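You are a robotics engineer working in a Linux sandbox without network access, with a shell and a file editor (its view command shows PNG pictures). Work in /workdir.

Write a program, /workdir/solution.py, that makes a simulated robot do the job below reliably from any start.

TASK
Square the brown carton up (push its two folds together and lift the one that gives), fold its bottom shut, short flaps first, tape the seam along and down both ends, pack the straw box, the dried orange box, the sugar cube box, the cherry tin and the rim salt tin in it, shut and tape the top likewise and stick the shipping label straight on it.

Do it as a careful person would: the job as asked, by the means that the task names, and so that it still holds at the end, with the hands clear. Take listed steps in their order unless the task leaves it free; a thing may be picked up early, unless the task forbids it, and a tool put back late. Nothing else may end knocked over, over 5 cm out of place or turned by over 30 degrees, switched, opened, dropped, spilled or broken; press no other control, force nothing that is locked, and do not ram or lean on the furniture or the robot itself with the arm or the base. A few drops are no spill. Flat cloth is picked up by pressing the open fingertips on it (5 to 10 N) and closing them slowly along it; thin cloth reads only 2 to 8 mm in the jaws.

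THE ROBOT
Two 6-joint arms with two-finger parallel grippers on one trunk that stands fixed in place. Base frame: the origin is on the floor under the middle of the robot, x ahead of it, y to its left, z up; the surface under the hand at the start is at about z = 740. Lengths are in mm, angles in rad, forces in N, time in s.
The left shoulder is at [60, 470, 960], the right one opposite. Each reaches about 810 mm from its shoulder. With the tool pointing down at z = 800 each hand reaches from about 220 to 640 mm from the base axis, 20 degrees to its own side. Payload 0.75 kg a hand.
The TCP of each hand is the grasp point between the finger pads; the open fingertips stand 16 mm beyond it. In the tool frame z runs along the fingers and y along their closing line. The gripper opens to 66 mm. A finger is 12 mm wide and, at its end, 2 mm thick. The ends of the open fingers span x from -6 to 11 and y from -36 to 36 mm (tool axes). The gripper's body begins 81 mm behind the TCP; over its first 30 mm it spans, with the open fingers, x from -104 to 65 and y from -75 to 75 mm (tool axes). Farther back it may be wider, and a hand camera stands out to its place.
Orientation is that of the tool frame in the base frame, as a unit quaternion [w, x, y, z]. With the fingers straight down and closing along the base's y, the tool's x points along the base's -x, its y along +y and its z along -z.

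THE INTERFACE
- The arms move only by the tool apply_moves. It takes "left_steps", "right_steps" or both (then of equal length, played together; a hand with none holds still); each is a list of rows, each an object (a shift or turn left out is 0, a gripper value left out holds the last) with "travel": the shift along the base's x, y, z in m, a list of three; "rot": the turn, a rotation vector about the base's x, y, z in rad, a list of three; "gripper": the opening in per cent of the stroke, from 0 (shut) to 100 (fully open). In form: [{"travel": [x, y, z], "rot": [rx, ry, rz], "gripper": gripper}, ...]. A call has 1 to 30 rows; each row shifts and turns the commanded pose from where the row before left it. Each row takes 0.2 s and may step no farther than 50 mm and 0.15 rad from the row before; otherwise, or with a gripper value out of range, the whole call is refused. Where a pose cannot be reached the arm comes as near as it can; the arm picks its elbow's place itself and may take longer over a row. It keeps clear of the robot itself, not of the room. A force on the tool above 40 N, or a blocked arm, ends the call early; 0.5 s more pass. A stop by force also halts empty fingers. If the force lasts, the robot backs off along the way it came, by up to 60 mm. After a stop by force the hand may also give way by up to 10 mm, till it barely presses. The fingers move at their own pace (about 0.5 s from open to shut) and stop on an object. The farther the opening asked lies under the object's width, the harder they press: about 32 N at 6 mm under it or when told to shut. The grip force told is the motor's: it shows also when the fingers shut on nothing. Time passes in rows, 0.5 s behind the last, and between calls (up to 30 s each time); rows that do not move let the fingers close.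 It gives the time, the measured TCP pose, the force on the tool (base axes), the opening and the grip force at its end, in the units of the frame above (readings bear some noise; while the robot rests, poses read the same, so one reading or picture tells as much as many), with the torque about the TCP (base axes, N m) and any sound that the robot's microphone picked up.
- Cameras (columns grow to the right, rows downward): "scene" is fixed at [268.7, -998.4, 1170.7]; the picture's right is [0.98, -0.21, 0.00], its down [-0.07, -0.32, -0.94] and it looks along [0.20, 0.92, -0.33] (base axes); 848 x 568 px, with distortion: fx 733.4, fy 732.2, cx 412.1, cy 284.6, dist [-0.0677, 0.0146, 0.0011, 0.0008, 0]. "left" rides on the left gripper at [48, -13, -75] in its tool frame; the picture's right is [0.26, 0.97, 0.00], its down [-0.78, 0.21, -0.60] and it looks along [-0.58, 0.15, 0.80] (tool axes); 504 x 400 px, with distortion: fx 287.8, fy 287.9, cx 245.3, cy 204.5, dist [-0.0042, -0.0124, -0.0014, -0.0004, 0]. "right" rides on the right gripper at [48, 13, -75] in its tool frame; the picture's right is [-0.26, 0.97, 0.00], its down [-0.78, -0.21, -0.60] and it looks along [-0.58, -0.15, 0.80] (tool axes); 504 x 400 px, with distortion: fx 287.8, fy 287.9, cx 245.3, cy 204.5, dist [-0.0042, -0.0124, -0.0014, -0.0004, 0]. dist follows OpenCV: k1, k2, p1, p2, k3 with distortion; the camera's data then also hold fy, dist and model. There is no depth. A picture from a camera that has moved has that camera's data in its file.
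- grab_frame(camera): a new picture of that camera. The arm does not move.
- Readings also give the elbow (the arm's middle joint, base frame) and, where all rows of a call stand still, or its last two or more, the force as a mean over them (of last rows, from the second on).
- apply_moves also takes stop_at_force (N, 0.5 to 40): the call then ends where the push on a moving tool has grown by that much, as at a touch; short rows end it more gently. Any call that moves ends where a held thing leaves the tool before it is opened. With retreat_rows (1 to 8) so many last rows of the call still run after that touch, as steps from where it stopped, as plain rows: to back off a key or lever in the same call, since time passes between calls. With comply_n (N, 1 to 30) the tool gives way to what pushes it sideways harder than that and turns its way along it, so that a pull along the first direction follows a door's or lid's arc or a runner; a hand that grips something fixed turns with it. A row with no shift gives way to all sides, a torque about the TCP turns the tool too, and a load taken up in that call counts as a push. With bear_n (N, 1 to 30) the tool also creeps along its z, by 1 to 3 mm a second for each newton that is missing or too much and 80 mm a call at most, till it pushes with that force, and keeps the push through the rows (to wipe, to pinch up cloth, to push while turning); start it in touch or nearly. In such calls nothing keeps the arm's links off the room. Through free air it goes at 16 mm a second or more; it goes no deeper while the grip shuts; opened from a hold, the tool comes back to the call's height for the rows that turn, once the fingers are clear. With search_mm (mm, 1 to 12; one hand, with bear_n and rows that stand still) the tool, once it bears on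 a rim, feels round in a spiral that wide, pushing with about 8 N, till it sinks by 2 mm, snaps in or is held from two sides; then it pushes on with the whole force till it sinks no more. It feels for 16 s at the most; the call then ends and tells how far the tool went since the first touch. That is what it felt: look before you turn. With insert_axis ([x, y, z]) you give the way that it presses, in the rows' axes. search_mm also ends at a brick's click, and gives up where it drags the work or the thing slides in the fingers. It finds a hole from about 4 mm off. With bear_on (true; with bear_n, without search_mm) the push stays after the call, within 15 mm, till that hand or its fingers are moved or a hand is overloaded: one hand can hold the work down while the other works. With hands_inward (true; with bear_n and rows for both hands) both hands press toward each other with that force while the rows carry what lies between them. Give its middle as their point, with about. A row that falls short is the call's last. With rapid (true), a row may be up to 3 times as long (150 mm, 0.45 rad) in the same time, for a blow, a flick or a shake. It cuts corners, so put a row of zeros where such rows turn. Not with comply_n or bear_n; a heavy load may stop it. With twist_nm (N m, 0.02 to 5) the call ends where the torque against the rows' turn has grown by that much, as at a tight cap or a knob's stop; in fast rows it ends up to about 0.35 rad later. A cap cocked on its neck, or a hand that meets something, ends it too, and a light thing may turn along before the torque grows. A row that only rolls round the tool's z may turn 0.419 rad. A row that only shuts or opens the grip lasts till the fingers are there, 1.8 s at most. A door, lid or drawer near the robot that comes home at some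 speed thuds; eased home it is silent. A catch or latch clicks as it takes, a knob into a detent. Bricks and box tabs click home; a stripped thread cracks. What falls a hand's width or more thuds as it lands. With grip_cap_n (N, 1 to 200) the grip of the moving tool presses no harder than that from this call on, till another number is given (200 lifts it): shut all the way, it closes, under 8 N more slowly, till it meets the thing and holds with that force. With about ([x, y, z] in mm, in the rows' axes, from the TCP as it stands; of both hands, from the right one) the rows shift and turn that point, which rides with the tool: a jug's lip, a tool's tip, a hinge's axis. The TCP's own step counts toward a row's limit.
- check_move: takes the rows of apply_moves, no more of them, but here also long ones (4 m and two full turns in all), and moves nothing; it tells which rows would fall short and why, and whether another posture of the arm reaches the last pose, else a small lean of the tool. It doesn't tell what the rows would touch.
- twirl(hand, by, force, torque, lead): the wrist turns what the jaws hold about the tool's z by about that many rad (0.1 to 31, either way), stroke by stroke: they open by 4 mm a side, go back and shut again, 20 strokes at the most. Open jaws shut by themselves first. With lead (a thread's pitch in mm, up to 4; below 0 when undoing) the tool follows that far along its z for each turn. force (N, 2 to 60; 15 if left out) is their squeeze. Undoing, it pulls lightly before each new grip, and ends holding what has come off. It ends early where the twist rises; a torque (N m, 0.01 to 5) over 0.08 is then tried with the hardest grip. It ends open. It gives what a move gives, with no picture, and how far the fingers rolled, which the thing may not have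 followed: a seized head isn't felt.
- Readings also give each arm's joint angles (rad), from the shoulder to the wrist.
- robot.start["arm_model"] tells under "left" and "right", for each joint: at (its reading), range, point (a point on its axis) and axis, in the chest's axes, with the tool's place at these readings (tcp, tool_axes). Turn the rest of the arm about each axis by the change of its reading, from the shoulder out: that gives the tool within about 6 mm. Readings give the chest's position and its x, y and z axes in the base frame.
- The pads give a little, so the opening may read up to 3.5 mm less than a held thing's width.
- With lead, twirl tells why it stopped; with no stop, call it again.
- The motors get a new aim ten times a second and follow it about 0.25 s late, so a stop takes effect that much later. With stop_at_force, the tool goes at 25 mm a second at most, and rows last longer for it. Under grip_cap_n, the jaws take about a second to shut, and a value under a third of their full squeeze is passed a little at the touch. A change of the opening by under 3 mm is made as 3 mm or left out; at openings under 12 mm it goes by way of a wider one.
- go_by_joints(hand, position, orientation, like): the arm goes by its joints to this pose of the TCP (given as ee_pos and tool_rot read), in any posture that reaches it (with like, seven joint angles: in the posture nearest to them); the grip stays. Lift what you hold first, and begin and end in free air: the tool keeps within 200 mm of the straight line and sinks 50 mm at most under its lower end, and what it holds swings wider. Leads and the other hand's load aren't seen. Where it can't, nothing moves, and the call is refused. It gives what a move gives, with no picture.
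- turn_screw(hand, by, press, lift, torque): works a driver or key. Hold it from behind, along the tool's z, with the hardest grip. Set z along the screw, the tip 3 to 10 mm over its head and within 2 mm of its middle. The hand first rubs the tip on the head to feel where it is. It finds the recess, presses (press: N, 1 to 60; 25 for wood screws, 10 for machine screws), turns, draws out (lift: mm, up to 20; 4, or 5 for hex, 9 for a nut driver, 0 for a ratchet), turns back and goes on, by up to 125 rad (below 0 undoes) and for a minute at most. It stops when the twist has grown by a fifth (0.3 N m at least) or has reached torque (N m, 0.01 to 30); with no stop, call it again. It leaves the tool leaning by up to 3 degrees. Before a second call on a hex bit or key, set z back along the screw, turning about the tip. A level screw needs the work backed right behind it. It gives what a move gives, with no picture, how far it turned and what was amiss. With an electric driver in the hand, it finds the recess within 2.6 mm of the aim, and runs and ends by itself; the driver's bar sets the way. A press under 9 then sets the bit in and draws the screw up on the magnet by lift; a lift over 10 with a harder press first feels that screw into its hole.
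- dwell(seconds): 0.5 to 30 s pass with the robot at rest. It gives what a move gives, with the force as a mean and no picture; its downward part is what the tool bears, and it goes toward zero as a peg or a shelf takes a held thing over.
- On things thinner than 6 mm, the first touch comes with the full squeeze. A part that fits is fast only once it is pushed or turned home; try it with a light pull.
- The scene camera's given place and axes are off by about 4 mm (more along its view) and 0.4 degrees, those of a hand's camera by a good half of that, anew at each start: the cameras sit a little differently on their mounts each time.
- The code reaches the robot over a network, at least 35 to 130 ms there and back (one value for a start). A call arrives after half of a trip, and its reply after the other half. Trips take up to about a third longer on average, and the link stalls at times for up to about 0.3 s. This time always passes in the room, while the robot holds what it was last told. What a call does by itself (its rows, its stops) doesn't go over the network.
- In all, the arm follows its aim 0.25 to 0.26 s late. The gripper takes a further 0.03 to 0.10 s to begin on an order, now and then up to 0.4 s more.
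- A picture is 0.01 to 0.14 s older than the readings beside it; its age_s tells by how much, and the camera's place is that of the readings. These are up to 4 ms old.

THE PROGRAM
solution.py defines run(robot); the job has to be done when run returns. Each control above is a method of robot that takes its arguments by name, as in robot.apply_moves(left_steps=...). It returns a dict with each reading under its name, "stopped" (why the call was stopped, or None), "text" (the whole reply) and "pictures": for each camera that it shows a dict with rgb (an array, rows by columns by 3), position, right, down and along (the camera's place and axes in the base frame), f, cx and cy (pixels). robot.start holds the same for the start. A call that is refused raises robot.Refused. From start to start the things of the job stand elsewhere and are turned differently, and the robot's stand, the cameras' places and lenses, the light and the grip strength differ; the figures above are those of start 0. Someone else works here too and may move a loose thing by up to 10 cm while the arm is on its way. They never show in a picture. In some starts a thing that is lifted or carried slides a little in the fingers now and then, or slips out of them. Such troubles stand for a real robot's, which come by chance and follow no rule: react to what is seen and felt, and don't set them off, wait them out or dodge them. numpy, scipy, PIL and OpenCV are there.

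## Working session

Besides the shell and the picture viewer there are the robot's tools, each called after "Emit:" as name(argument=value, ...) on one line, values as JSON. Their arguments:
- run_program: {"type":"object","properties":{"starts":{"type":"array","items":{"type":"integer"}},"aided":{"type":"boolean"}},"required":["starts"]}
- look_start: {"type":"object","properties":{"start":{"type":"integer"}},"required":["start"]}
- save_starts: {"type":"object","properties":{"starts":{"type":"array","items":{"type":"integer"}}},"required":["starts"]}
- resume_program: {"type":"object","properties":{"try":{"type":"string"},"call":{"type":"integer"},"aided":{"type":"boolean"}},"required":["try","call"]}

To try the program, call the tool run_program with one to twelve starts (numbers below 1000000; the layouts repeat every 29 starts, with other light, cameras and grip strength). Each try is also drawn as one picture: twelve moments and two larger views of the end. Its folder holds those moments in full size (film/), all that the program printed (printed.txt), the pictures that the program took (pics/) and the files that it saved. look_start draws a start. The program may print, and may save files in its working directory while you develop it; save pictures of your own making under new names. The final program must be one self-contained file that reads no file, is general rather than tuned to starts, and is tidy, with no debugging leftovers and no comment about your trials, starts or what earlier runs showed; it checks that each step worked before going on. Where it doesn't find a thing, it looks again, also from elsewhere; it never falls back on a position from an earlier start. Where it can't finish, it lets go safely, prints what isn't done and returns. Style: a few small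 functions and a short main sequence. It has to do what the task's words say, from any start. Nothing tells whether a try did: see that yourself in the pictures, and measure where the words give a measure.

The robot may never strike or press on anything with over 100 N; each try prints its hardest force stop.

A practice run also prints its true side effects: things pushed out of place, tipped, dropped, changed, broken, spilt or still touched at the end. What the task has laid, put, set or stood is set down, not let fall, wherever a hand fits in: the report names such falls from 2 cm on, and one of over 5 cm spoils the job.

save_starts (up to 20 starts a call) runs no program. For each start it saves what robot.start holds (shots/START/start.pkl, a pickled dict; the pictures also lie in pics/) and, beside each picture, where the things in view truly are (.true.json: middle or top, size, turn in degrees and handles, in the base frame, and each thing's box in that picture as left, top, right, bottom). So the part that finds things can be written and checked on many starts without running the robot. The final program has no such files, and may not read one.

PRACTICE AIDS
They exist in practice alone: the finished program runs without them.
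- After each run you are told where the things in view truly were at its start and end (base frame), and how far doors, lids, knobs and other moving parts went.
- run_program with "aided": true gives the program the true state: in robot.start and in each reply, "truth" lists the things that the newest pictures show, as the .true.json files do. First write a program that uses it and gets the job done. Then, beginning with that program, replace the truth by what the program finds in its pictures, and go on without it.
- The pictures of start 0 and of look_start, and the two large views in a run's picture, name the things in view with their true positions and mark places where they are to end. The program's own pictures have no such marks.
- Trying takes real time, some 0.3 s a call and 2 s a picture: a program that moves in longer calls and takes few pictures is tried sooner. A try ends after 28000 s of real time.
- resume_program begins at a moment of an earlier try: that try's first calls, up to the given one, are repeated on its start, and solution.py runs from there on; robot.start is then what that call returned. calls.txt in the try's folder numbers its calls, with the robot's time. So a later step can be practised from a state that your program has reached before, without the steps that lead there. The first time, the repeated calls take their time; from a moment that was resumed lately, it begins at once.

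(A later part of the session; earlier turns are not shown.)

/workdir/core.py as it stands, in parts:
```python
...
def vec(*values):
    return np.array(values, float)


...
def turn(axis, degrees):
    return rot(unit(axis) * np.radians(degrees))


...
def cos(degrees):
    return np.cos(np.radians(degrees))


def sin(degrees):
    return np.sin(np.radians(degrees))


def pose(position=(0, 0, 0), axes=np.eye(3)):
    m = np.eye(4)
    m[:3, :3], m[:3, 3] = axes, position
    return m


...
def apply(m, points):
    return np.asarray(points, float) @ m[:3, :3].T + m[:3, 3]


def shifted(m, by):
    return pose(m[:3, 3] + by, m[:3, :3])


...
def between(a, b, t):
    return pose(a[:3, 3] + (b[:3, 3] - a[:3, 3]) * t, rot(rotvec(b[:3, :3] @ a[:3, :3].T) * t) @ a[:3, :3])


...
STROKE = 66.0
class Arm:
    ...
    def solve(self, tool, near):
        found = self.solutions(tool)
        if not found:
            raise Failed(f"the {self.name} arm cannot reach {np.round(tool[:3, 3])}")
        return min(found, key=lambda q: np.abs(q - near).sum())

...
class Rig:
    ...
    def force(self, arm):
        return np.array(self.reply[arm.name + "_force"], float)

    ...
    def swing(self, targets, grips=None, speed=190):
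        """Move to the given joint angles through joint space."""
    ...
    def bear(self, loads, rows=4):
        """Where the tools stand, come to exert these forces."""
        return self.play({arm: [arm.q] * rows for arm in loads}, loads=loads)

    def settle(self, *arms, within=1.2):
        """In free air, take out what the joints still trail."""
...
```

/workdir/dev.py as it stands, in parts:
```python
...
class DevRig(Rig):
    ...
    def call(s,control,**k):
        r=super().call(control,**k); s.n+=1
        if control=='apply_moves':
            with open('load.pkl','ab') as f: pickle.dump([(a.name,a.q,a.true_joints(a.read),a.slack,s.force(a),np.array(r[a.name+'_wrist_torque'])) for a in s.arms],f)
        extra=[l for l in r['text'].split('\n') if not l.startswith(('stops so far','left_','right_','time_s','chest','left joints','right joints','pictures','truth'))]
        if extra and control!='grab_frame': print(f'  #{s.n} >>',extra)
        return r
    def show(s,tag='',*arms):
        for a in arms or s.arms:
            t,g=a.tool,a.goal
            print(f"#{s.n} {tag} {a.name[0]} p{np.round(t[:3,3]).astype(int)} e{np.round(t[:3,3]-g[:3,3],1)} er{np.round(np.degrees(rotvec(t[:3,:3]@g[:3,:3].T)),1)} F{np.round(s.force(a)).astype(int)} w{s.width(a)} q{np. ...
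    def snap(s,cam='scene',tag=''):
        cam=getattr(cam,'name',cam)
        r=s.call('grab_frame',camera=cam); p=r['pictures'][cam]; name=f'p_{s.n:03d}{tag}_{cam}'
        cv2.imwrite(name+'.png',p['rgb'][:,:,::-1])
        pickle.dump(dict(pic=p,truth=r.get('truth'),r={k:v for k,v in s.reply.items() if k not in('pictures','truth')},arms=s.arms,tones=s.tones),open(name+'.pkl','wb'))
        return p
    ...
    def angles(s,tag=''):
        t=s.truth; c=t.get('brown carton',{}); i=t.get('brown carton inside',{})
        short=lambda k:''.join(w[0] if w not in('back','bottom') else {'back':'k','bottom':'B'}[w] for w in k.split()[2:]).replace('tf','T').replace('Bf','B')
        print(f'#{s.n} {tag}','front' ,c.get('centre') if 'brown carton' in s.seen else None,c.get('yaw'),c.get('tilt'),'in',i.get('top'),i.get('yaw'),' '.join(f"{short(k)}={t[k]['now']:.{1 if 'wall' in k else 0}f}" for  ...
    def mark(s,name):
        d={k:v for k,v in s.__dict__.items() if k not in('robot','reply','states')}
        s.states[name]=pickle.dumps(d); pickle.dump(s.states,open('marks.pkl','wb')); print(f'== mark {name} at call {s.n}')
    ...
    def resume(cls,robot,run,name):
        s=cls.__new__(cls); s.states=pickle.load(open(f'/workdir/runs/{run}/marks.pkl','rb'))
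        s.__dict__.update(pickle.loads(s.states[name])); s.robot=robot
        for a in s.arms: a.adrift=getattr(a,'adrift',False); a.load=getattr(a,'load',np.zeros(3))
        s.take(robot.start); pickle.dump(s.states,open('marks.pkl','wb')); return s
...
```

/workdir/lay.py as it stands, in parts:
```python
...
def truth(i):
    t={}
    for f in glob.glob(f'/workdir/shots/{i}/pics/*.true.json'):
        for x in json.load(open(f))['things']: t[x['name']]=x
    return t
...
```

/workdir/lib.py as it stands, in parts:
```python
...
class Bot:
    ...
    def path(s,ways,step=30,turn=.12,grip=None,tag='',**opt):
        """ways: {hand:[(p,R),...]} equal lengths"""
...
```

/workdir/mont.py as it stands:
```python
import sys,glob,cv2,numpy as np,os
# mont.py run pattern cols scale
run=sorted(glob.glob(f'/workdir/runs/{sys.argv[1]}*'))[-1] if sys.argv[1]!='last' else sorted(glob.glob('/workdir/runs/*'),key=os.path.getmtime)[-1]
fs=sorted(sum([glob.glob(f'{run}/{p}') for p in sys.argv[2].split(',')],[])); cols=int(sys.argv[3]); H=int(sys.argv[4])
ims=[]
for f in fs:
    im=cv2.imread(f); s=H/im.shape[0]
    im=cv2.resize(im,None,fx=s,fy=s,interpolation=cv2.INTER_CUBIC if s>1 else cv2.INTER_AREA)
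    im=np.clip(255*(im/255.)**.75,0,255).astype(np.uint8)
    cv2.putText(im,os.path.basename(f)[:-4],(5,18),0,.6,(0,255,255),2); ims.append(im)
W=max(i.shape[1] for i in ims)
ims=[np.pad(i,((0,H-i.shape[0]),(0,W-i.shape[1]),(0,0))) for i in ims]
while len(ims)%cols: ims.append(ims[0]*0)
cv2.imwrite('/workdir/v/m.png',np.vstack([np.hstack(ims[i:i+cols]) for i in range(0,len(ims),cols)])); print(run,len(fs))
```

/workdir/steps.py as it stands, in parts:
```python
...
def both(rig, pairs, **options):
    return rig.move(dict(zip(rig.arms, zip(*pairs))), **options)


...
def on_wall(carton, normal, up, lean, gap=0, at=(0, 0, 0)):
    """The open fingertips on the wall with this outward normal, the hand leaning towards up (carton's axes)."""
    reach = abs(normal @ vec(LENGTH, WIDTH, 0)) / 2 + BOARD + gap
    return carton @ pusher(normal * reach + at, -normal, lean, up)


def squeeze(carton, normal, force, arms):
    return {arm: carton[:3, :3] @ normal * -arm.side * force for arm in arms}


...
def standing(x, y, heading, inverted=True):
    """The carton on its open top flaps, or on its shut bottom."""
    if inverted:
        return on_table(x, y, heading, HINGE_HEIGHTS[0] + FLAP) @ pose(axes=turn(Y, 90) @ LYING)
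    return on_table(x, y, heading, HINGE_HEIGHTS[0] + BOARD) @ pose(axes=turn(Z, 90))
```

```bash
cd /workdir && head -c 5000 runs/049_start0/printed.txt; ls runs/049_start0; python mont.py 049 'p_07*.png' 3 380
```

```text
#69 near front [474.0, -67.0, 742.0] -93.0 0 in [430.0, -65.0, 828.0] -93.0 fT=1 lw=93.6 rw=93.6
#71 grip front [477.0, -69.0, 742.0] -93.0 0 in [430.0, -65.0, 828.0] -93.0 fT=1 lw=91.2 rw=91.1
#71  l p[480  75 865] e[ 1.4 -0.3  0.3] er[-0.1 -0.2  0.2] F[-3 18  2] w65.9 q[ 0.6  0.7  1.9  2.4  0.8 -0.7]
#71  r p[ 481 -209  865] e[ 2.9 -0.8 -0.3] er[ 0.  -0.2 -0.5] F[ -8 -17   6] w65.9 q[ 0.2  0.6  2.1  2.2  1.1 -0.7]
#72 lifted front [474.0, -69.0, 836.0] -93.0 1 in [430.0, -66.0, 923.0] -93.0 fT=1 lw=89.9 rw=89.9
#73 turned front [430.0, -38.0, 742.0] -81.0 0 in [430.0, -66.0, 923.0] -93.0 lw=83.0 rw=83.0
#73  l p[474  64 962] e[-10.1 -12.1   3.1] er[-0.6  0.  -1.9] F[-1  3 -4] w65.9 q[ 0.6  0.4  1.8  2.   0.7 -0.1]
#73  r p[ 476 -195  965] e[-7.6 12.1  5.4] er[ 0.7 -0.9  1.8] F[-6 -3 -1] w65.9 q[ 0.3  0.3  2.1  1.9  0.9 -0.1]
#75 turned front [430.0, -38.0, 742.0] -81.0 0 in [430.0, -66.0, 923.0] -93.0 lw=83.0 rw=83.0
#75  l p[476  62 964] e[-13.2 -16.1   6.5] er[-0.8 -0.3 -2.4] F[-8  4  2] w65.9 q[0.6 0.4 1.7 1.7 0.7 0.3]
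#75  r p[ 479 -191  959] e[-9.6 14.3  1.9] er[0.6 0.  2. ] F[-10  -2   1] w65.9 q[0.3 0.3 2.  1.7 0.9 0.2]
#77 turned front [430.0, -38.0, 742.0] -81.0 0 in [430.0, -66.0, 923.0] -93.0 lw=83.0 rw=83.0
#77  l p[481  64 961] e[-12.9 -15.5   6.5] er[-0.9 -0.  -2.1] F[-10   4   1] w65.9 q[0.5 0.5 1.7 1.5 0.7 0.6]
#77  r p[ 484 -189  958] e[-9.  15.   3.2] er[ 0.7 -0.2  2. ] F[-9  0  0] w65.9 q[0.3 0.3 1.9 1.5 0.9 0.4]
#79 turned front [430.0, -38.0, 742.0] -81.0 0 in [430.0, -66.0, 923.0] -93.0 lw=83.0 rw=83.0
#79  l p[486  67 958] e[-12.2 -15.1   6.9] er[-0.9 -0.3 -1.6] F[-10   4   0] w65.9 q[0.5 0.5 1.6 1.4 0.8 0.9]
#79  r p[ 487 -188  953] e[-10.2  14.4   2.1] er[1.  0.1 1.9] F[-9 -1  1] w65.9 q[0.2 0.4 1.8 1.4 1.  0.7]
#81 turned front [430.0, -38.0, 742.0] -81.0 0 in [430.0, -66.0, 923.0] -93.0 lw=83.0 rw=83.0
#81  l p[489  67 952] e[-12.2 -16.7   5.7] er[-1.   0.1 -1.8] F[-9  3  1] w65.9 q[0.5 0.6 1.5 1.3 0.9 1.2]
#81  r p[ 491 -185  949] e[-9.8 15.   2.6] er[0.9 0.1 1.6] F[-11  -2   0] w65.9 q[0.2 0.4 1.7 1.3 1.1 0.9]
#83 turned front [430.0, -38.0, 742.0] -81.0 0 in [430.0, -66.0, 923.0] -93.0 lw=83.0 rw=83.0
#83  l p[492  70 947] e[-11.6 -15.5   6. ] er[-1.1 -0.3 -1.5] F[-11   4   0] w65.9 q[0.5 0.6 1.4 1.2 1.  1.3]
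#83  r p[ 494 -183  944] e[-9.4 15.3  2.8] er[ 0.9 -0.2  1.8] F[-9 -1  2] w65.9 q[0.2 0.5 1.6 1.3 1.2 1.1]
#85 turned front [430.0, -38.0, 742.0] -81.0 0 in [430.0, -66.0, 923.0] -93.0 lw=83.0 rw=83.0
#85  l p[493  71 942] e[-12.1 -15.9   6.8] er[-0.9 -0.2 -1.5] F[-12   5   2] w65.9 q[0.5 0.7 1.3 1.2 1.1 1.5]
#85  r p[ 496 -181  939] e[-9.1 15.6  4. ] er[ 1.  -0.1  1.3] F[-10  -2   0] w65.9 q[0.2 0.6 1.5 1.2 1.3 1.3]
#87 turned front [430.0, -38.0, 742.0] -81.0 0 in [430.0, -66.0, 923.0] -93.0 kT=1 lw=83.0 rw=83.0
#87  l p[495  72 937] e[-10.5 -16.1   7.9] er[-1.2 -0.5 -1.6] F[-11   5   2] w65.9 q[0.4 0.7 1.2 1.2 1.2 1.7]
#87  r p[ 497 -179  933] e[-9.  16.1  4. ] er[ 0.8 -0.1  1.4] F[-12  -2   2] w65.9 q[0.2 0.6 1.4 1.2 1.4 1.5]
#89 turned front [430.0, -38.0, 742.0] -81.0 0 in [430.0, -66.0, 923.0] -93.0 kT=6 lw=83.6 rw=83.6
#89  l p[496  74 938] e[ -8.9 -16.   15.2] er[-1.9 -1.1 -1.2] F[-10   3   5] w65.9 q[0.4 0.8 1.1 1.2 1.3 1.8]
#89  r p[ 500 -179  934] e[-5.7 14.7 11.8] er[ 1.7 -1.5  1.2] F[-12  -2   6] w65.5 q[0.2 0.7 1.4 1.2 1.4 1.6]
#91 down front [430.0, -38.0, 746.0] -81.0 4 in [430.0, -66.0, 923.0] -93.0 kT=7 fT=4 lT=2 lw=83.2 rw=83.2
#91  l p[508  75 929] e[  3.  -15.1  53.7] er[-5.5 -5.3 -0.6] F[ 0  4 24] w65.1 q[0.4 0.8 1.1 1.3 1.3 1.7]
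#91  r p[ 511 -179  928] e[ 5.5 15.  52.8] er[ 5.4 -5.8  0.3] F[-2 -6 31] w64.4 q[0.2 0.7 1.4 1.3 1.4 1.5]
#93 free front [438.0, -33.0, 742.0] -81.0 0 in [430.0, -66.0, 923.0] -93.0 kT=2 fT=1 lT=-9 lw=90.9 rw=90.9
#94  front [438.0, -33.0, 742.0] -81.0 0 in [430.0, -66.0, 923.0] -93.0 kT=2 fT=1 lT=-9 lw=90.9 rw=90.9
== mark stood at call 94
calls.txt
film
film.png
load.pkl
marks.pkl
p_074_scene.pkl
p_074_scene.png
p_076_scene.pkl
p_076_scene.png
p_078_scene.pkl
p_078_scene.png
p_080_scene.pkl
p_080_scene.png
p_082_scene.pkl
p_082_scene.png
p_084_scene.pkl
p_084_scene.png
p_086_scene.pkl
p_086_scene.png
p_088_scene.pkl
p_088_scene.png
p_090_scene.pkl
p_090_scene.png
p_094_scene.pkl
p_094_scene.png
pics
printed.txt
solution.py
/workdir/runs/049_start0 3
```

View /workdir/v/m.png

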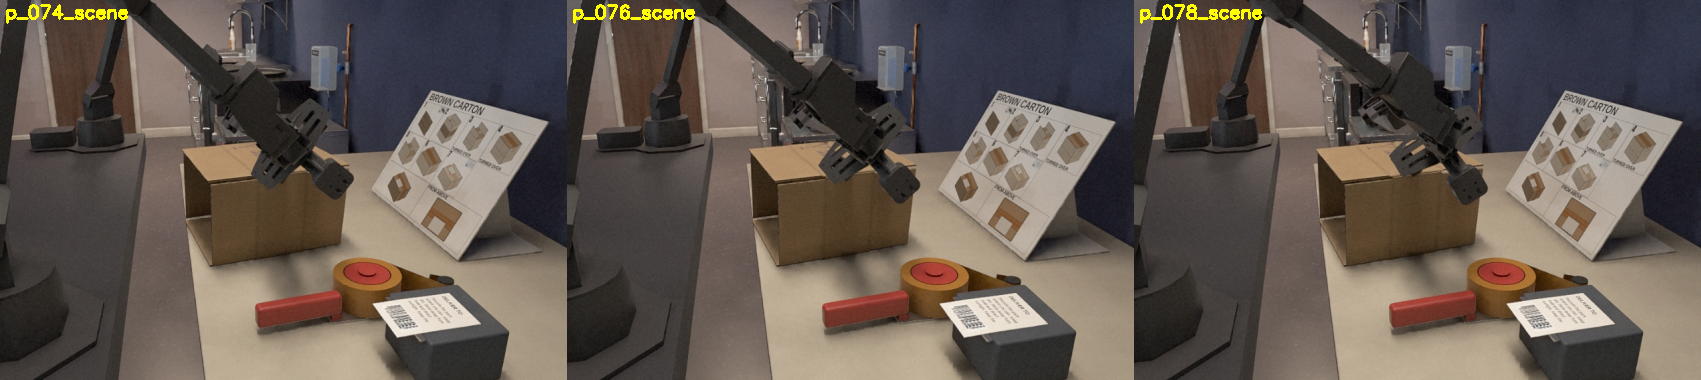

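```bash
cd /workdir && cat > solution.py <<'EOF'
import sys; sys.path.insert(0,'/workdir')
from dev import *
from steps import *
def run(robot):
    rig=g=DevRig.resume(robot,'047_start0','square'); L,R=g.arms
    x,y,h=g.mem['place']; upright=standing(x-10,y,0); lying=g.mem['C0']
    def hands(carton, gap=0):
        return [on_wall(carton, X * arm.side, Y * cos(60) - Z * sin(60), 60, gap, Y * 36) for arm in rig.arms]
    wide = hands(lying, 25)
    rig.swing({arm: arm.solve(shifted(tool, Z * 170), arm.q) for arm, tool in zip(rig.arms, wide)},
              {arm: STROKE for arm in rig.arms})
    both(rig, [wide, hands(lying, 10)])
    rig.settle(*rig.arms)
    both(rig, [hands(lying)], speed=30)
    rig.bear(squeeze(lying, X, 13, rig.arms))
    high = shifted(lying, Z * 95), shifted(upright, Z * 45)
    both(rig, [hands(high[0])], speed=80); rig.angles('lifted'); rig.show(); g.mark('lifted')
    for i in range(3):
        rig.call('dwell',seconds=2); rig.snap(); rig.angles('dwell')
        if rig.truth['brown carton']['centre'][2]<760: return
    for t in np.linspace(0, 1, 46)[1:8]:
        both(rig, [hands(between(*high, t))], loads=squeeze(between(*high, t), X, 13, rig.arms)); rig.angles('turned'); rig.show()
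        if rig.truth['brown carton']['centre'][2]<760: return
EOF
```

```text
(no output)
```

Emit:
resume_program(try="047_start0", call=64, aided=true)

```text
start 0: the program ran to its end; ended at 179 s after 20 calls; force stops 0; side effects: none; picture: runs/050_start0/film.png
truly, at the start (base frame, mm): brown carton middle [475.0, 35.0, 742.0], turned -90.0 degrees; straw box middle [310.0, 156.0, 753.0], turned -89.0 degrees; brown carton inside top [430.0, 35.0, 828.0], turned -90.0 degrees; dried orange box middle [402.0, 339.0, 757.0], turned -90.0 degrees; sugar cube box middle [507.0, 465.0, 755.0], turned -127.0 degrees; cherry tin middle [587.0, 300.0, 760.0], turned 159.0 degrees; rim salt tin middle [646.0, 207.0, 754.0], turned -94.0 degrees; shipping label middle [565.0, -505.0, 815.0], turned -90.0 degrees; brown carton left bottom flap middle [385.0, 70.0, 749.0], turned to 0.0 degrees (shut 90.0, open 0.0); brown carton left wall middle [475.0, 70.0, 749.0], turned to 2.0 degrees (shut 90.0, open 0.0); brown carton front bottom flap middle [381.0, 35.0, 742.0], turned to 0.0 degrees (shut 90.0, open 0.0); brown carton back bottom flap middle [381.0, -135.0, 752.0], turned to 0.0 degrees (shut 90.0, open 0.0); brown carton right bottom flap middle [385.0, -170.0, 745.0], turned to -0.0 degrees (shut 90.0, open 0.0); brown carton left top flap middle [565.0, 70.0, 749.0], turned to 0.0 degrees (shut 90.0, open 0.0); brown carton back wall middle [475.0, -135.0, 752.0], turned to 178.0 degrees (shut 90.0, open 0.0); brown carton front top flap middle [569.0, 35.0, 742.0], turned to 0.0 degrees (shut 90.0, open 0.0)
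truly, at the end (base frame, mm): brown carton middle [454.0, -38.0, 742.0], turned -87.0 degrees; straw box middle [310.0, 156.0, 753.0], turned -89.0 degrees; cherry tin middle [587.0, 300.0, 760.0], turned 159.0 degrees; rim salt tin middle [646.0, 207.0, 754.0], turned -94.0 degrees; shipping label middle [565.0, -505.0, 815.0], turned -90.0 degrees; brown carton back wall middle [456.0, -67.0, 913.0], turned to 100.0 degrees (shut 90.0, open 0.0); brown carton right wall middle [462.0, -174.0, 827.0], turned to 80.0 degrees (shut 90.0, open 0.0); brown carton left wall middle [448.0, 69.0, 828.0], turned to 80.0 degrees (shut 90.0, open 0.0); brown carton left top flap middle [538.0, 75.0, 828.0], turned to 0.0 degrees (shut 90.0, open 0.0); brown carton back top flap middle [550.0, -61.0, 913.0], turned to 0.2 degrees (shut 90.0, open 0.0); brown carton right top flap middle [552.0, -169.0, 827.0], turned to 0.0 degrees (shut 90.0, open 0.0); brown carton right bottom flap middle [373.0, -179.0, 827.0], turned to 0.0 degrees (shut 90.0, open 0.0); brown carton back bottom flap middle [362.0, -72.0, 913.0], turned to 0.2 degrees (shut 90.0, open 0.0); brown carton left bottom flap middle [359.0, 64.0, 828.0], turned to -0.0 degrees (shut 90.0, open 0.0); brown carton front top flap middle [548.0, -32.0, 742.0], turned to 0.4 degrees (shut 90.0, open 0.0); red tape gun middle [514.0, -363.0, 769.0], turned 5.0 degrees
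truly, parts that move: brown carton left bottom flap turns from 90 (shut) to 0 (open) degrees: 0 at the start, 0 to 0 on the way, -0 at the end; brown carton left wall turns from 90 (shut) to 0 (open) degrees: 2 at the start, 2 to 94.1 on the way, 80 at the end; brown carton front bottom flap turns from 90 (shut) to 0 (open) degrees: 0 at the start, 0 to 0 on the way, 0 at the end; brown carton back bottom flap turns from 90 (shut) to 0 (open) degrees: 0 at the start, 0 to 0.2 on the way, 0.2 at the end; brown carton right bottom flap turns from 90 (shut) to 0 (open) degrees: -0 at the start, -0 to -0 on the way, 0 at the end; brown carton left top flap turns from 90 (shut) to 0 (open) degrees: 0 at the start, 0 to 0 on the way, 0 at the end; brown carton back wall turns from 90 (shut) to 0 (open) degrees: 178 at the start, 85.9 to 178 on the way, 100 at the end; brown carton front top flap turns from 90 (shut) to 0 (open) degrees: 0 at the start, 0 to 1 on the way, 0.4 at the end
#73 lifted front [474.0, -69.0, 836.0] -93.0 1 in [429.0, -66.0, 923.0] -93.0 fT=1 lw=89.7 rw=89.7
#73  l p[478  74 959] e[-1.  -1.2 -1.3] er[ 0.1 -0.1 -0.3] F[-1 15 -8] w65.9 q[ 0.6  0.4  1.9  2.2  0.7 -0.4]
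#73  r p[ 478 -210  960] e[ 0.2 -1.5  0.5] er[ 0.3  0.1 -0.1] F[ -2 -16  -6] w65.9 q[ 0.2  0.3  2.1  2.   0.9 -0.4]
== mark lifted at call 73
#75 dwell front [475.0, -69.0, 838.0] -92.0 1 in [430.0, -66.0, 925.0] -92.0 fT=1 lw=89.7 rw=89.7
#77 dwell front [476.0, -69.0, 840.0] -92.0 1 in [431.0, -66.0, 926.0] -92.0 fT=1 lw=89.8 rw=89.8
#79 dwell front [476.0, -70.0, 841.0] -92.0 1 in [431.0, -66.0, 927.0] -92.0 fT=1 lw=89.9 rw=89.9
#80 turned front [472.0, -69.0, 839.0] -92.0 2 in [430.0, -66.0, 927.0] -92.0 fT=1 lw=90.0 rw=90.0
#80  l p[478  73 962] e[-1.7 -2.1  2. ] er[ 0.1 -0.5 -0.4] F[-1 14 -8] w65.9 q[ 0.6  0.4  1.9  2.2  0.7 -0.4]
#80  r p[ 480 -211  962] e[ 1.2 -2.5  2.5] er[ 0.2 -0.3 -0.5] F[ -2 -15  -6] w65.9 q[ 0.2  0.3  2.1  2.   0.9 -0.4]
#81 turned front [468.0, -68.0, 839.0] -93.0 4 in [429.0, -63.0, 929.0] -93.0 fT=1 lw=89.4 rw=89.4
#81  l p[480  75 960] e[-0.7 -0.2  0.7] er[ 0.4 -0.5 -0.3] F[-1 13 -8] w65.9 q[ 0.6  0.4  1.8  2.1  0.7 -0.3]
#81  r p[ 480 -209  964] e[-0.1 -1.1  4.4] er[ 0.7 -0.3 -0.1] F[ -4 -13  -4] w65.9 q[ 0.2  0.3  2.1  2.   0.9 -0.3]
#82 turned front [465.0, -68.0, 841.0] -93.0 5 in [429.0, -64.0, 931.0] -93.0 fT=1 lw=90.4 rw=90.4
#82  l p[482  76 962] e[0.4 0.1 2.7] er[ 0.1 -0.8 -0.3] F[-3 15 -6] w65.9 q[ 0.6  0.4  1.8  2.1  0.7 -0.2]
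#82  r p[ 480 -208  964] e[-1.3 -0.1  4.7] er[ 0.6 -0.7  0.3] F[ -4 -13  -4] w65.9 q[ 0.2  0.3  2.1  1.9  0.9 -0.3]
#83 turned front [457.0, -66.0, 833.0] -90.0 9 in [424.0, -57.0, 924.0] -90.0 lw=85.1 rw=85.1
#83  l p[483  75 964] e[-0.2 -1.2  4.4] er[-0.2 -0.8 -0.5] F[-3 13 -7] w65.9 q[ 0.6  0.4  1.8  2.   0.7 -0.2]
#83  r p[ 482 -208  964] e[-0.4 -0.4  4.6] er[ 0.4 -0.9 -0. ] F[ -5 -12  -2] w65.9 q[ 0.2  0.3  2.1  1.9  0.9 -0.2]
#84 turned front [454.0, -38.0, 742.0] -87.0 0 in [424.0, -57.0, 924.0] -90.0 lw=80.0 rw=80.0
#84  l p[475  63 970] e[ -9.5 -13.7  10.3] er[-1.  -0.9 -1.9] F[-4  2 -2] w65.9 q[ 0.6  0.4  1.8  2.   0.7 -0.1]
#84  r p[ 476 -196  966] e[-7.5 10.9  6.6] er[ 0.6 -1.   1.7] F[-7 -2 -1] w65.9 q[ 0.3  0.3  2.1  1.9  0.9 -0.1]
```

```bash
cd /workdir && ls runs/050_start0/pics | tail -20; cat mont.py; tail -8 runs/050_start0/calls.txt | cut -c1-200
```

```text
086_scene.json
086_scene.png
099_scene.json
099_scene.png
101_scene.json
101_scene.png
103_scene.json
103_scene.png
import sys,glob,cv2,numpy as np,os
# mont.py run pattern cols scale
run=sorted(glob.glob(f'/workdir/runs/{sys.argv[1]}*'))[-1] if sys.argv[1]!='last' else sorted(glob.glob('/workdir/runs/*'),key=os.path.getmtime)[-1]
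fs=sorted(sum([glob.glob(f'{run}/{p}') for p in sys.argv[2].split(',')],[])); cols=int(sys.argv[3]); H=int(sys.argv[4])
ims=[]
for f in fs:
    im=cv2.imread(f); s=H/im.shape[0]
    im=cv2.resize(im,None,fx=s,fy=s,interpolation=cv2.INTER_CUBIC if s>1 else cv2.INTER_AREA)
    im=np.clip(255*(im/255.)**.75,0,255).astype(np.uint8)
    cv2.putText(im,os.path.basename(f)[:-4],(5,18),0,.6,(0,255,255),2); ims.append(im)
W=max(i.shape[1] for i in ims)
ims=[np.pad(i,((0,H-i.shape[0]),(0,W-i.shape[1]),(0,0))) for i in ims]
while len(ims)%cols: ims.append(ims[0]*0)
cv2.imwrite('/workdir/v/m.png',np.vstack([np.hstack(ims[i:i+cols]) for i in range(0,len(ims),cols)])); print(run,len(fs))
77 171.4 s grab_frame
78 174.2 s dwell
79 174.3 s grab_frame
80 175.2 s apply_moves
81 176.1 s apply_moves
82 176.9 s apply_moves
83 177.7 s apply_moves
84 178.5 s apply_moves
```

```bash
cd /workdir && cat > solution.py <<'EOF'
import sys; sys.path.insert(0,'/workdir')
from dev import *
from steps import *
def run(robot):
    rig=g=DevRig.resume(robot,'050_start0','lifted'); L,R=g.arms
    x,y,h=g.mem['place']; upright=standing(x-10,y,0); lying=g.mem['C0']
    def hands(carton, gap=0):
        return [on_wall(carton, X * arm.side, Y * cos(60) - Z * sin(60), 60, gap, Y * 36) for arm in rig.arms]
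    high = shifted(lying, Z * 95), shifted(upright, Z * 45)
    g.snap(L); g.snap(R)
    for t in np.linspace(0, 1, 91)[1:25]:
        both(rig, [hands(between(*high, t))], loads=squeeze(between(*high, t), X, 13, rig.arms))
        T=g.truth
        s=f'{t*90:.0f} '
        for a in g.arms:
            w=T[f'brown carton {a.name} wall']
            tips=apply(a.tool,[(8.6,33,16),(8.6,-33,16)])-vec(4,-2,0)-w.get('centre',w.get('middle'))
            s+=f"{a.name[0]} {w.get('centre')} {w['now']} tips {np.round(tips).astype(int).tolist()} F{np.round(g.force(a)).astype(int)} "
        print(s,T['brown carton']['yaw'],T['brown carton']['tilt'])
        if abs(w['now']-90)>2: g.snap(L); g.snap(R); g.snap()
        if rig.truth['brown carton']['centre'][2]<760: return
EOF
```

```text
(no output)
```

Emit:
resume_program(try="050_start0", call=73, aided=true)

```text
start 0: the program ran to its end; ended at 173 s after 13 calls; force stops 0; side effects: none; picture: runs/051_start0/film.png
truly, at the start (base frame, mm): brown carton middle [475.0, 35.0, 742.0], turned -90.0 degrees; straw box middle [310.0, 156.0, 753.0], turned -89.0 degrees; brown carton inside top [430.0, 35.0, 828.0], turned -90.0 degrees; dried orange box middle [402.0, 339.0, 757.0], turned -90.0 degrees; sugar cube box middle [507.0, 465.0, 755.0], turned -127.0 degrees; cherry tin middle [587.0, 300.0, 760.0], turned 159.0 degrees; rim salt tin middle [646.0, 207.0, 754.0], turned -94.0 degrees; shipping label middle [565.0, -505.0, 815.0], turned -90.0 degrees; brown carton left bottom flap middle [385.0, 70.0, 749.0], turned to 0.0 degrees (shut 90.0, open 0.0); brown carton left wall middle [475.0, 70.0, 749.0], turned to 2.0 degrees (shut 90.0, open 0.0); brown carton front bottom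 flap middle [381.0, 35.0, 742.0], turned to 0.0 degrees (shut 90.0, open 0.0); brown carton back bottom flap middle [381.0, -135.0, 752.0], turned to 0.0 degrees (shut 90.0, open 0.0); brown carton right bottom flap middle [385.0, -170.0, 745.0], turned to -0.0 degrees (shut 90.0, open 0.0); brown carton left top flap middle [565.0, 70.0, 749.0], turned to 0.0 degrees (shut 90.0, open 0.0); brown carton back wall middle [475.0, -135.0, 752.0], turned to 178.0 degrees (shut 90.0, open 0.0); brown carton front top flap middle [569.0, 35.0, 742.0], turned to 0.0 degrees (shut 90.0, open 0.0)
truly, at the end (base frame, mm): brown carton middle [432.0, -30.0, 742.0], turned -81.0 degrees; shipping label middle [565.0, -505.0, 815.0], turned -90.0 degrees; brown carton back top flap middle [528.0, -36.0, 914.0], turned to 0.2 degrees (shut 90.0, open 0.0); brown carton back wall middle [435.0, -50.0, 914.0], turned to 96.8 degrees (shut 90.0, open 0.0); brown carton right wall middle [453.0, -161.0, 828.0], turned to 83.2 degrees (shut 90.0, open 0.0); brown carton left top flap middle [503.0, 94.0, 828.0], turned to -0.0 degrees (shut 90.0, open 0.0); brown carton left wall middle [415.0, 80.0, 828.0], turned to 83.2 degrees (shut 90.0, open 0.0); brown carton right top flap middle [541.0, -147.0, 828.0], turned to 0.0 degrees (shut 90.0, open 0.0); brown carton right bottom flap middle [364.0, -175.0, 828.0], turned to -0.0 degrees (shut 90.0, open 0.0); brown carton back bottom flap middle [342.0, -65.0, 914.0], turned to 0.1 degrees (shut 90.0, open 0.0); brown carton left bottom flap middle [326.0, 66.0, 828.0], turned to -0.0 degrees (shut 90.0, open 0.0); brown carton front top flap middle [525.0, -16.0, 742.0], turned to 0.7 degrees (shut 90.0, open 0.0); red tape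 gun middle [514.0, -363.0, 769.0], turned 5.0 degrees; brown carton front bottom flap middle [339.0, -45.0, 742.0], turned to 0.9 degrees (shut 90.0, open 0.0); label feeder middle [591.0, -505.0, 777.0], turned -90.0 degrees; leaflet middle [869.0, -50.0, 873.0], turned -90.0 degrees
truly, parts that move: brown carton left bottom flap turns from 90 (shut) to 0 (open) degrees: 0 at the start, 0 to 0 on the way, -0 at the end; brown carton left wall turns from 90 (shut) to 0 (open) degrees: 2 at the start, 2 to 94.1 on the way, 83.2 at the end; brown carton front bottom flap turns from 90 (shut) to 0 (open) degrees: 0 at the start, 0 to 0.9 on the way, 0.9 at the end; brown carton back bottom flap turns from 90 (shut) to 0 (open) degrees: 0 at the start, 0 to 0.1 on the way, 0.1 at the end; brown carton right bottom flap turns from 90 (shut) to 0 (open) degrees: -0 at the start, -0 to -0 on the way, -0 at the end; brown carton left top flap turns from 90 (shut) to 0 (open) degrees: 0 at the start, 0 to 0 on the way, -0 at the end; brown carton back wall turns from 90 (shut) to 0 (open) degrees: 178 at the start, 85.9 to 178 on the way, 96.8 at the end; brown carton front top flap turns from 90 (shut) to 0 (open) degrees: 0 at the start, 0 to 1 on the way, 0.7 at the end
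1 l [480.0, 54.0, 922.0] 89.4 tips [[-23, 4, 9], [11, 3, 66]] F[-2 15 -7] r [469.0, -190.0, 927.0] 89.4 tips [[24, -1, 63], [-10, 0, 6]] F[ -2 -16  -6]  -92.0 1
2 l [480.0, 54.0, 921.0] 89.5 tips [[-22, 4, 10], [13, 4, 66]] F[ 0 14 -8] r [469.0, -189.0, 927.0] 89.5 tips [[26, -1, 63], [-9, -1, 7]] F[ -1 -16  -7]  -93.0 2
3 l [480.0, 55.0, 922.0] 89.8 tips [[-22, 4, 10], [14, 3, 65]] F[-2 14 -7] r [468.0, -189.0, 927.0] 89.8 tips [[26, -1, 63], [-9, 0, 7]] F[ -1 -15  -5]  -93.0 3
4 l [480.0, 55.0, 922.0] 90.1 tips [[-20, 4, 12], [16, 4, 67]] F[-1 14 -7] r [468.0, -188.0, 927.0] 90.1 tips [[28, -1, 62], [-9, -1, 8]] F[ -2 -14  -6]  -93.0 4
5 l [481.0, 55.0, 924.0] 90.6 tips [[-21, 5, 11], [17, 5, 65]] F[-2 14 -7] r [468.0, -188.0, 928.0] 90.6 tips [[28, 0, 62], [-10, 0, 8]] F[ -4 -13  -4]  -93.0 5
6 l [481.0, 55.0, 924.0] 90.7 tips [[-22, 4, 12], [17, 4, 65]] F[-3 15 -6] r [468.0, -188.0, 927.0] 90.7 tips [[30, -1, 61], [-9, -1, 7]] F[ -3 -14  -4]  -93.0 6
7 l [481.0, 56.0, 924.0] 90.6 tips [[-21, 4, 12], [18, 4, 65]] F[-2 14 -6] r [468.0, -188.0, 928.0] 90.6 tips [[30, 0, 61], [-9, 0, 8]] F[ -5 -13  -4]  -93.0 6
8 l [420.0, 75.0, 830.0] 83.5 tips [[30, -26, 109], [70, -27, 161]] F[-2  1 -4] r [459.0, -165.0, 839.0] 83.5 tips [[33, -11, 151], [-7, -12, 99]] F[-4  0 -3]  -81.0 2
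```

```bash
cd /workdir && cat > solution.py <<'EOF'
import sys; sys.path.insert(0,'/workdir')
from dev import *
from steps import *
def run(robot):
    rig=g=DevRig.resume(robot,'050_start0','lifted'); L,R=g.arms
    x,y,h=g.mem['place']; upright=standing(x-10,y,0); lying=g.mem['C0']
    def hands(carton, gap=0):
        return [on_wall(carton, X * arm.side, Y * cos(60) - Z * sin(60), 60, gap, Y * 36) for arm in rig.arms]
    H=shifted(lying, Z * 95)
    def P(d,a): return pose(H[:3,3]+d,turn(Y,a)@H[:3,:3])
    for d,a in [((0,0,30),0),((0,0,-30),0),((-40,0,0),0),((0,0,0),0),((0,0,0),-5),((0,0,0),-10),((0,0,0),-20),((0,0,0),-10),((0,0,30),0),((0,0,30),5),((0,0,30),10),((0,0,30),20),((0,0,30),30)]:
        both(rig, [hands(P(d,a))], loads=squeeze(H, X, 13, rig.arms)); g.angles(f'{d} {a}')
        if rig.truth['brown carton']['centre'][2]<760: return
EOF
```

```text
(no output)
```

Emit:
resume_program(try="050_start0", call=73, aided=true)

```text
start 0: the program ran to its end; ended at 178 s after 11 calls; force stops 0; side effects: none; picture: runs/052_start0/film.png
truly, at the start (base frame, mm): brown carton middle [475.0, 35.0, 742.0], turned -90.0 degrees; straw box middle [310.0, 156.0, 753.0], turned -89.0 degrees; brown carton inside top [430.0, 35.0, 828.0], turned -90.0 degrees; dried orange box middle [402.0, 339.0, 757.0], turned -90.0 degrees; sugar cube box middle [507.0, 465.0, 755.0], turned -127.0 degrees; cherry tin middle [587.0, 300.0, 760.0], turned 159.0 degrees; rim salt tin middle [646.0, 207.0, 754.0], turned -94.0 degrees; shipping label middle [565.0, -505.0, 815.0], turned -90.0 degrees; brown carton left bottom flap middle [385.0, 70.0, 749.0], turned to 0.0 degrees (shut 90.0, open 0.0); brown carton left wall middle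 [475.0, 70.0, 749.0], turned to 2.0 degrees (shut 90.0, open 0.0); brown carton front bottom flap middle [381.0, 35.0, 742.0], turned to 0.0 degrees (shut 90.0, open 0.0); brown carton back bottom flap middle [381.0, -135.0, 752.0], turned to 0.0 degrees (shut 90.0, open 0.0); brown carton right bottom flap middle [385.0, -170.0, 745.0], turned to -0.0 degrees (shut 90.0, open 0.0); brown carton left top flap middle [565.0, 70.0, 749.0], turned to 0.0 degrees (shut 90.0, open 0.0); brown carton back wall middle [475.0, -135.0, 752.0], turned to 178.0 degrees (shut 90.0, open 0.0); brown carton front top flap middle [569.0, 35.0, 742.0], turned to 0.0 degrees (shut 90.0, open 0.0)
truly, at the end (base frame, mm): brown carton middle [478.0, -56.0, 742.0], turned -102.0 degrees; straw box middle [310.0, 156.0, 753.0], turned -89.0 degrees; dried orange box middle [402.0, 339.0, 757.0], turned -90.0 degrees; rim salt tin middle [646.0, 207.0, 754.0], turned -94.0 degrees; shipping label middle [565.0, -505.0, 815.0], turned -90.0 degrees; brown carton back wall middle [475.0, -73.0, 915.0], turned to 96.1 degrees (shut 90.0, open 0.0); brown carton back top flap middle [566.0, -93.0, 914.0], turned to 0.2 degrees (shut 90.0, open 0.0); brown carton right wall middle [450.0, -183.0, 828.0], turned to 83.9 degrees (shut 90.0, open 0.0); brown carton back bottom flap middle [383.0, -53.0, 914.0], turned to 0.1 degrees (shut 90.0, open 0.0); brown carton left wall middle [503.0, 55.0, 828.0], turned to 83.9 degrees (shut 90.0, open 0.0); brown carton right top flap middle [538.0, -202.0, 828.0], turned to 0.2 degrees (shut 90.0, open 0.0); brown carton left bottom flap middle [415.0, 74.0, 828.0], turned to -0.0 degrees (shut 90.0, open 0.0); brown carton right bottom flap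 middle [362.0, -164.0, 828.0], turned to 0.0 degrees (shut 90.0, open 0.0); brown carton left top flap middle [590.0, 35.0, 828.0], turned to -0.0 degrees (shut 90.0, open 0.0); red tape gun middle [514.0, -363.0, 769.0], turned 5.0 degrees; brown carton front bottom flap middle [387.0, -35.0, 742.0], turned to 0.9 degrees (shut 90.0, open 0.0)
truly, parts that move: brown carton left bottom flap turns from 90 (shut) to 0 (open) degrees: 0 at the start, 0 to 0 on the way, -0 at the end; brown carton left wall turns from 90 (shut) to 0 (open) degrees: 2 at the start, 2 to 91.2 on the way, 83.9 at the end; brown carton front bottom flap turns from 90 (shut) to 0 (open) degrees: 0 at the start, 0 to 0.9 on the way, 0.9 at the end; brown carton back bottom flap turns from 90 (shut) to 0 (open) degrees: 0 at the start, 0 to 0.1 on the way, 0.1 at the end; brown carton right bottom flap turns from 90 (shut) to 0 (open) degrees: -0 at the start, -0 to -0 on the way, 0 at the end; brown carton left top flap turns from 90 (shut) to 0 (open) degrees: 0 at the start, 0 to 0 on the way, -0 at the end; brown carton back wall turns from 90 (shut) to 0 (open) degrees: 178 at the start, 88.8 to 178 on the way, 96.1 at the end; brown carton front top flap turns from 90 (shut) to 0 (open) degrees: 0 at the start, 0 to 1 on the way, 0.6 at the end
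#74 (0, 0, 30) 0 front [474.0, -69.0, 867.0] -93.0 1 in [430.0, -66.0, 953.0] -93.0 fT=1 lw=89.8 rw=89.7
#75 (0, 0, -30) 0 front [475.0, -68.0, 808.0] -92.0 1 in [430.0, -66.0, 953.0] -93.0 fT=1 lw=90.1 rw=90.1
#76 (-40, 0, 0) 0 front [434.0, -70.0, 836.0] -93.0 1 in [430.0, -66.0, 953.0] -93.0 fT=1 lw=90.2 rw=90.2
#77 (0, 0, 0) 0 front [473.0, -70.0, 836.0] -93.0 0 in [430.0, -66.0, 953.0] -93.0 fT=1 lw=91.2 rw=91.2
#78 (0, 0, 0) -5 front [481.0, -69.0, 837.0] -93.0 5 in [430.0, -66.0, 953.0] -93.0 fT=1 lw=90.6 rw=90.6
#79 (0, 0, 0) -10 front [489.0, -70.0, 838.0] -93.0 10 in [430.0, -66.0, 953.0] -93.0 fT=1 lw=91.0 rw=91.0
#80 (0, 0, 0) -20 front [505.0, -70.0, 843.0] -93.0 20 in [430.0, -66.0, 953.0] -93.0 fT=1 lw=91.2 rw=91.2
#81 (0, 0, 0) -10 front [489.0, -69.0, 838.0] -93.0 10 in [430.0, -66.0, 953.0] -93.0 fT=1 lw=90.5 rw=90.5
#82 (0, 0, 30) 0 front [473.0, -69.0, 866.0] -93.0 1 in [429.0, -66.0, 952.0] -93.0 fT=1 lw=90.4 rw=90.4
#83 (0, 0, 30) 5 front [466.0, -70.0, 867.0] -93.0 5 in [429.0, -67.0, 958.0] -93.0 fT=1 lw=91.1 rw=91.1
#84 (0, 0, 30) 10 front [478.0, -56.0, 742.0] -102.0 0 in [429.0, -67.0, 958.0] -93.0 lw=83.9 rw=83.9
```

```bash
cd /workdir && cat > solution.py <<'EOF'
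import sys; sys.path.insert(0,'/workdir')
from dev import *
from steps import *
def run(robot):
    rig=g=DevRig.resume(robot,'047_start0','square'); L,R=g.arms
    x,y,h=g.mem['place']; upright=standing(x-10,y,0); lying=g.mem['C0']
    def hands(carton, gap=0):
        return [on_wall(carton, X * arm.side, Y * cos(45) - Z * sin(45), 60, gap, Y * 30) for arm in rig.arms]
    wide = hands(lying, 25)
    rig.swing({arm: arm.solve(shifted(tool, Z * 170), arm.q) for arm, tool in zip(rig.arms, wide)},
              {arm: STROKE for arm in rig.arms})
    both(rig, [wide, hands(lying, 10)])
    rig.settle(*rig.arms)
    both(rig, [hands(lying)], speed=30)
    rig.bear(squeeze(lying, X, 13, rig.arms))
    high = shifted(lying, Z * 95), shifted(upright, Z * 45)
    both(rig, [hands(high[0])], speed=80); rig.angles('lifted'); rig.show(); g.mark('lifted')
    for a in (3,6,9,12,20,30,45,60,75,90):
        t=a/90
        both(rig, [hands(between(*high, t))], loads=squeeze(between(*high, t), X, 13, rig.arms)); rig.angles(f'turned {a}')
        if rig.truth['brown carton']['centre'][2]<760: return
EOF
```

```text
(no output)
```

Emit:
resume_program(try="047_start0", call=64, aided=true)

```text
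start 0: the program ran to its end; ended at 166 s after 8 calls; force stops 0; side effects: none; picture: runs/053_start0/film.png
truly, at the start (base frame, mm): brown carton middle [475.0, 35.0, 742.0], turned -90.0 degrees; straw box middle [310.0, 156.0, 753.0], turned -89.0 degrees; brown carton inside top [430.0, 35.0, 828.0], turned -90.0 degrees; dried orange box middle [402.0, 339.0, 757.0], turned -90.0 degrees; sugar cube box middle [507.0, 465.0, 755.0], turned -127.0 degrees; cherry tin middle [587.0, 300.0, 760.0], turned 159.0 degrees; rim salt tin middle [646.0, 207.0, 754.0], turned -94.0 degrees; shipping label middle [565.0, -505.0, 815.0], turned -90.0 degrees; brown carton left bottom flap middle [385.0, 70.0, 749.0], turned to 0.0 degrees (shut 90.0, open 0.0); brown carton left wall middle [475.0, 70.0, 749.0], turned to 2.0 degrees (shut 90.0, open 0.0); brown carton front bottom flap middle [381.0, 35.0, 742.0], turned to 0.0 degrees (shut 90.0, open 0.0); brown carton back bottom flap middle [381.0, -135.0, 752.0], turned to 0.0 degrees (shut 90.0, open 0.0); brown carton right bottom flap middle [385.0, -170.0, 745.0], turned to -0.0 degrees (shut 90.0, open 0.0); brown carton left top flap middle [565.0, 70.0, 749.0], turned to 0.0 degrees (shut 90.0, open 0.0); brown carton back wall middle [475.0, -135.0, 752.0], turned to 178.0 degrees (shut 90.0, open 0.0); brown carton front top flap middle [569.0, 35.0, 742.0], turned to 0.0 degrees (shut 90.0, open 0.0)
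truly, at the end (base frame, mm): brown carton middle [476.0, -67.0, 742.0], turned -91.0 degrees; straw box middle [310.0, 156.0, 753.0], turned -89.0 degrees; cherry tin middle [587.0, 300.0, 760.0], turned 159.0 degrees; rim salt tin middle [646.0, 207.0, 754.0], turned -94.0 degrees; shipping label middle [565.0, -505.0, 815.0], turned -90.0 degrees; brown carton right wall middle [475.0, -188.0, 829.0], turned to 90.4 degrees (shut 90.0, open 0.0); brown carton left wall middle [477.0, 56.0, 829.0], turned to 90.4 degrees (shut 90.0, open 0.0); brown carton back wall middle [476.0, -66.0, 915.0], turned to 89.7 degrees (shut 90.0, open 0.0); brown carton left bottom flap middle [387.0, 56.0, 829.0], turned to -0.0 degrees (shut 90.0, open 0.0); brown carton right bottom flap middle [385.0, -187.0, 829.0], turned to 0.0 degrees (shut 90.0, open 0.0); brown carton back bottom flap middle [382.0, -65.0, 915.0], turned to 0.0 degrees (shut 90.0, open 0.0); brown carton right top flap middle [565.0, -189.0, 829.0], turned to 0.0 degrees (shut 90.0, open 0.0); brown carton left top flap middle [567.0, 55.0, 829.0], turned to -0.0 degrees (shut 90.0, open 0.0); brown carton back top flap middle [570.0, -67.0, 915.0], turned to 0.0 degrees (shut 90.0, open 0.0); red tape gun middle [514.0, -363.0, 769.0], turned 5.0 degrees; brown carton front bottom flap middle [382.0, -66.0, 742.0], turned to 0.1 degrees (shut 90.0, open 0.0)
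truly, parts that move: brown carton left bottom flap turns from 90 (shut) to 0 (open) degrees: 0 at the start, 0 to 0 on the way, -0 at the end; brown carton left wall turns from 90 (shut) to 0 (open) degrees: 2 at the start, 2 to 94.1 on the way, 90.4 at the end; brown carton front bottom flap turns from 90 (shut) to 0 (open) degrees: 0 at the start, 0 to 0.1 on the way, 0.1 at the end; brown carton back bottom flap turns from 90 (shut) to 0 (open) degrees: 0 at the start, 0 to 0 on the way, 0 at the end; brown carton right bottom flap turns from 90 (shut) to 0 (open) degrees: -0 at the start, -0 to -0 on the way, 0 at the end; brown carton left top flap turns from 90 (shut) to 0 (open) degrees: 0 at the start, 0 to 0 on the way, -0 at the end; brown carton back wall turns from 90 (shut) to 0 (open) degrees: 178 at the start, 85.9 to 178 on the way, 89.7 at the end; brown carton front top flap turns from 90 (shut) to 0 (open) degrees: 0 at the start, 0 to 1 on the way, 1 at the end
#71 lifted front [476.0, -67.0, 742.0] -91.0 0 in [430.0, -65.0, 828.0] -93.0 lw=90.4 rw=90.4
#71  l p[466  59 957] e[-13.3 -16.4   3.3] er[-0.7 -0.4 -2.2] F[ 1 -1 -6] w65.9 q[0.6 0.4 1.8 1.9 0.7 0.1]
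#71  r p[ 470 -194  956] e[-8.5 14.6  2.3] er[ 0.7 -0.5  1.9] F[ 0 -2 -5] w65.9 q[ 0.3  0.3  2.1  1.8  0.9 -0. ]
== mark lifted at call 71
#72 turned 3 front [476.0, -67.0, 742.0] -91.0 0 in [430.0, -65.0, 828.0] -93.0 lw=90.4 rw=90.4
```

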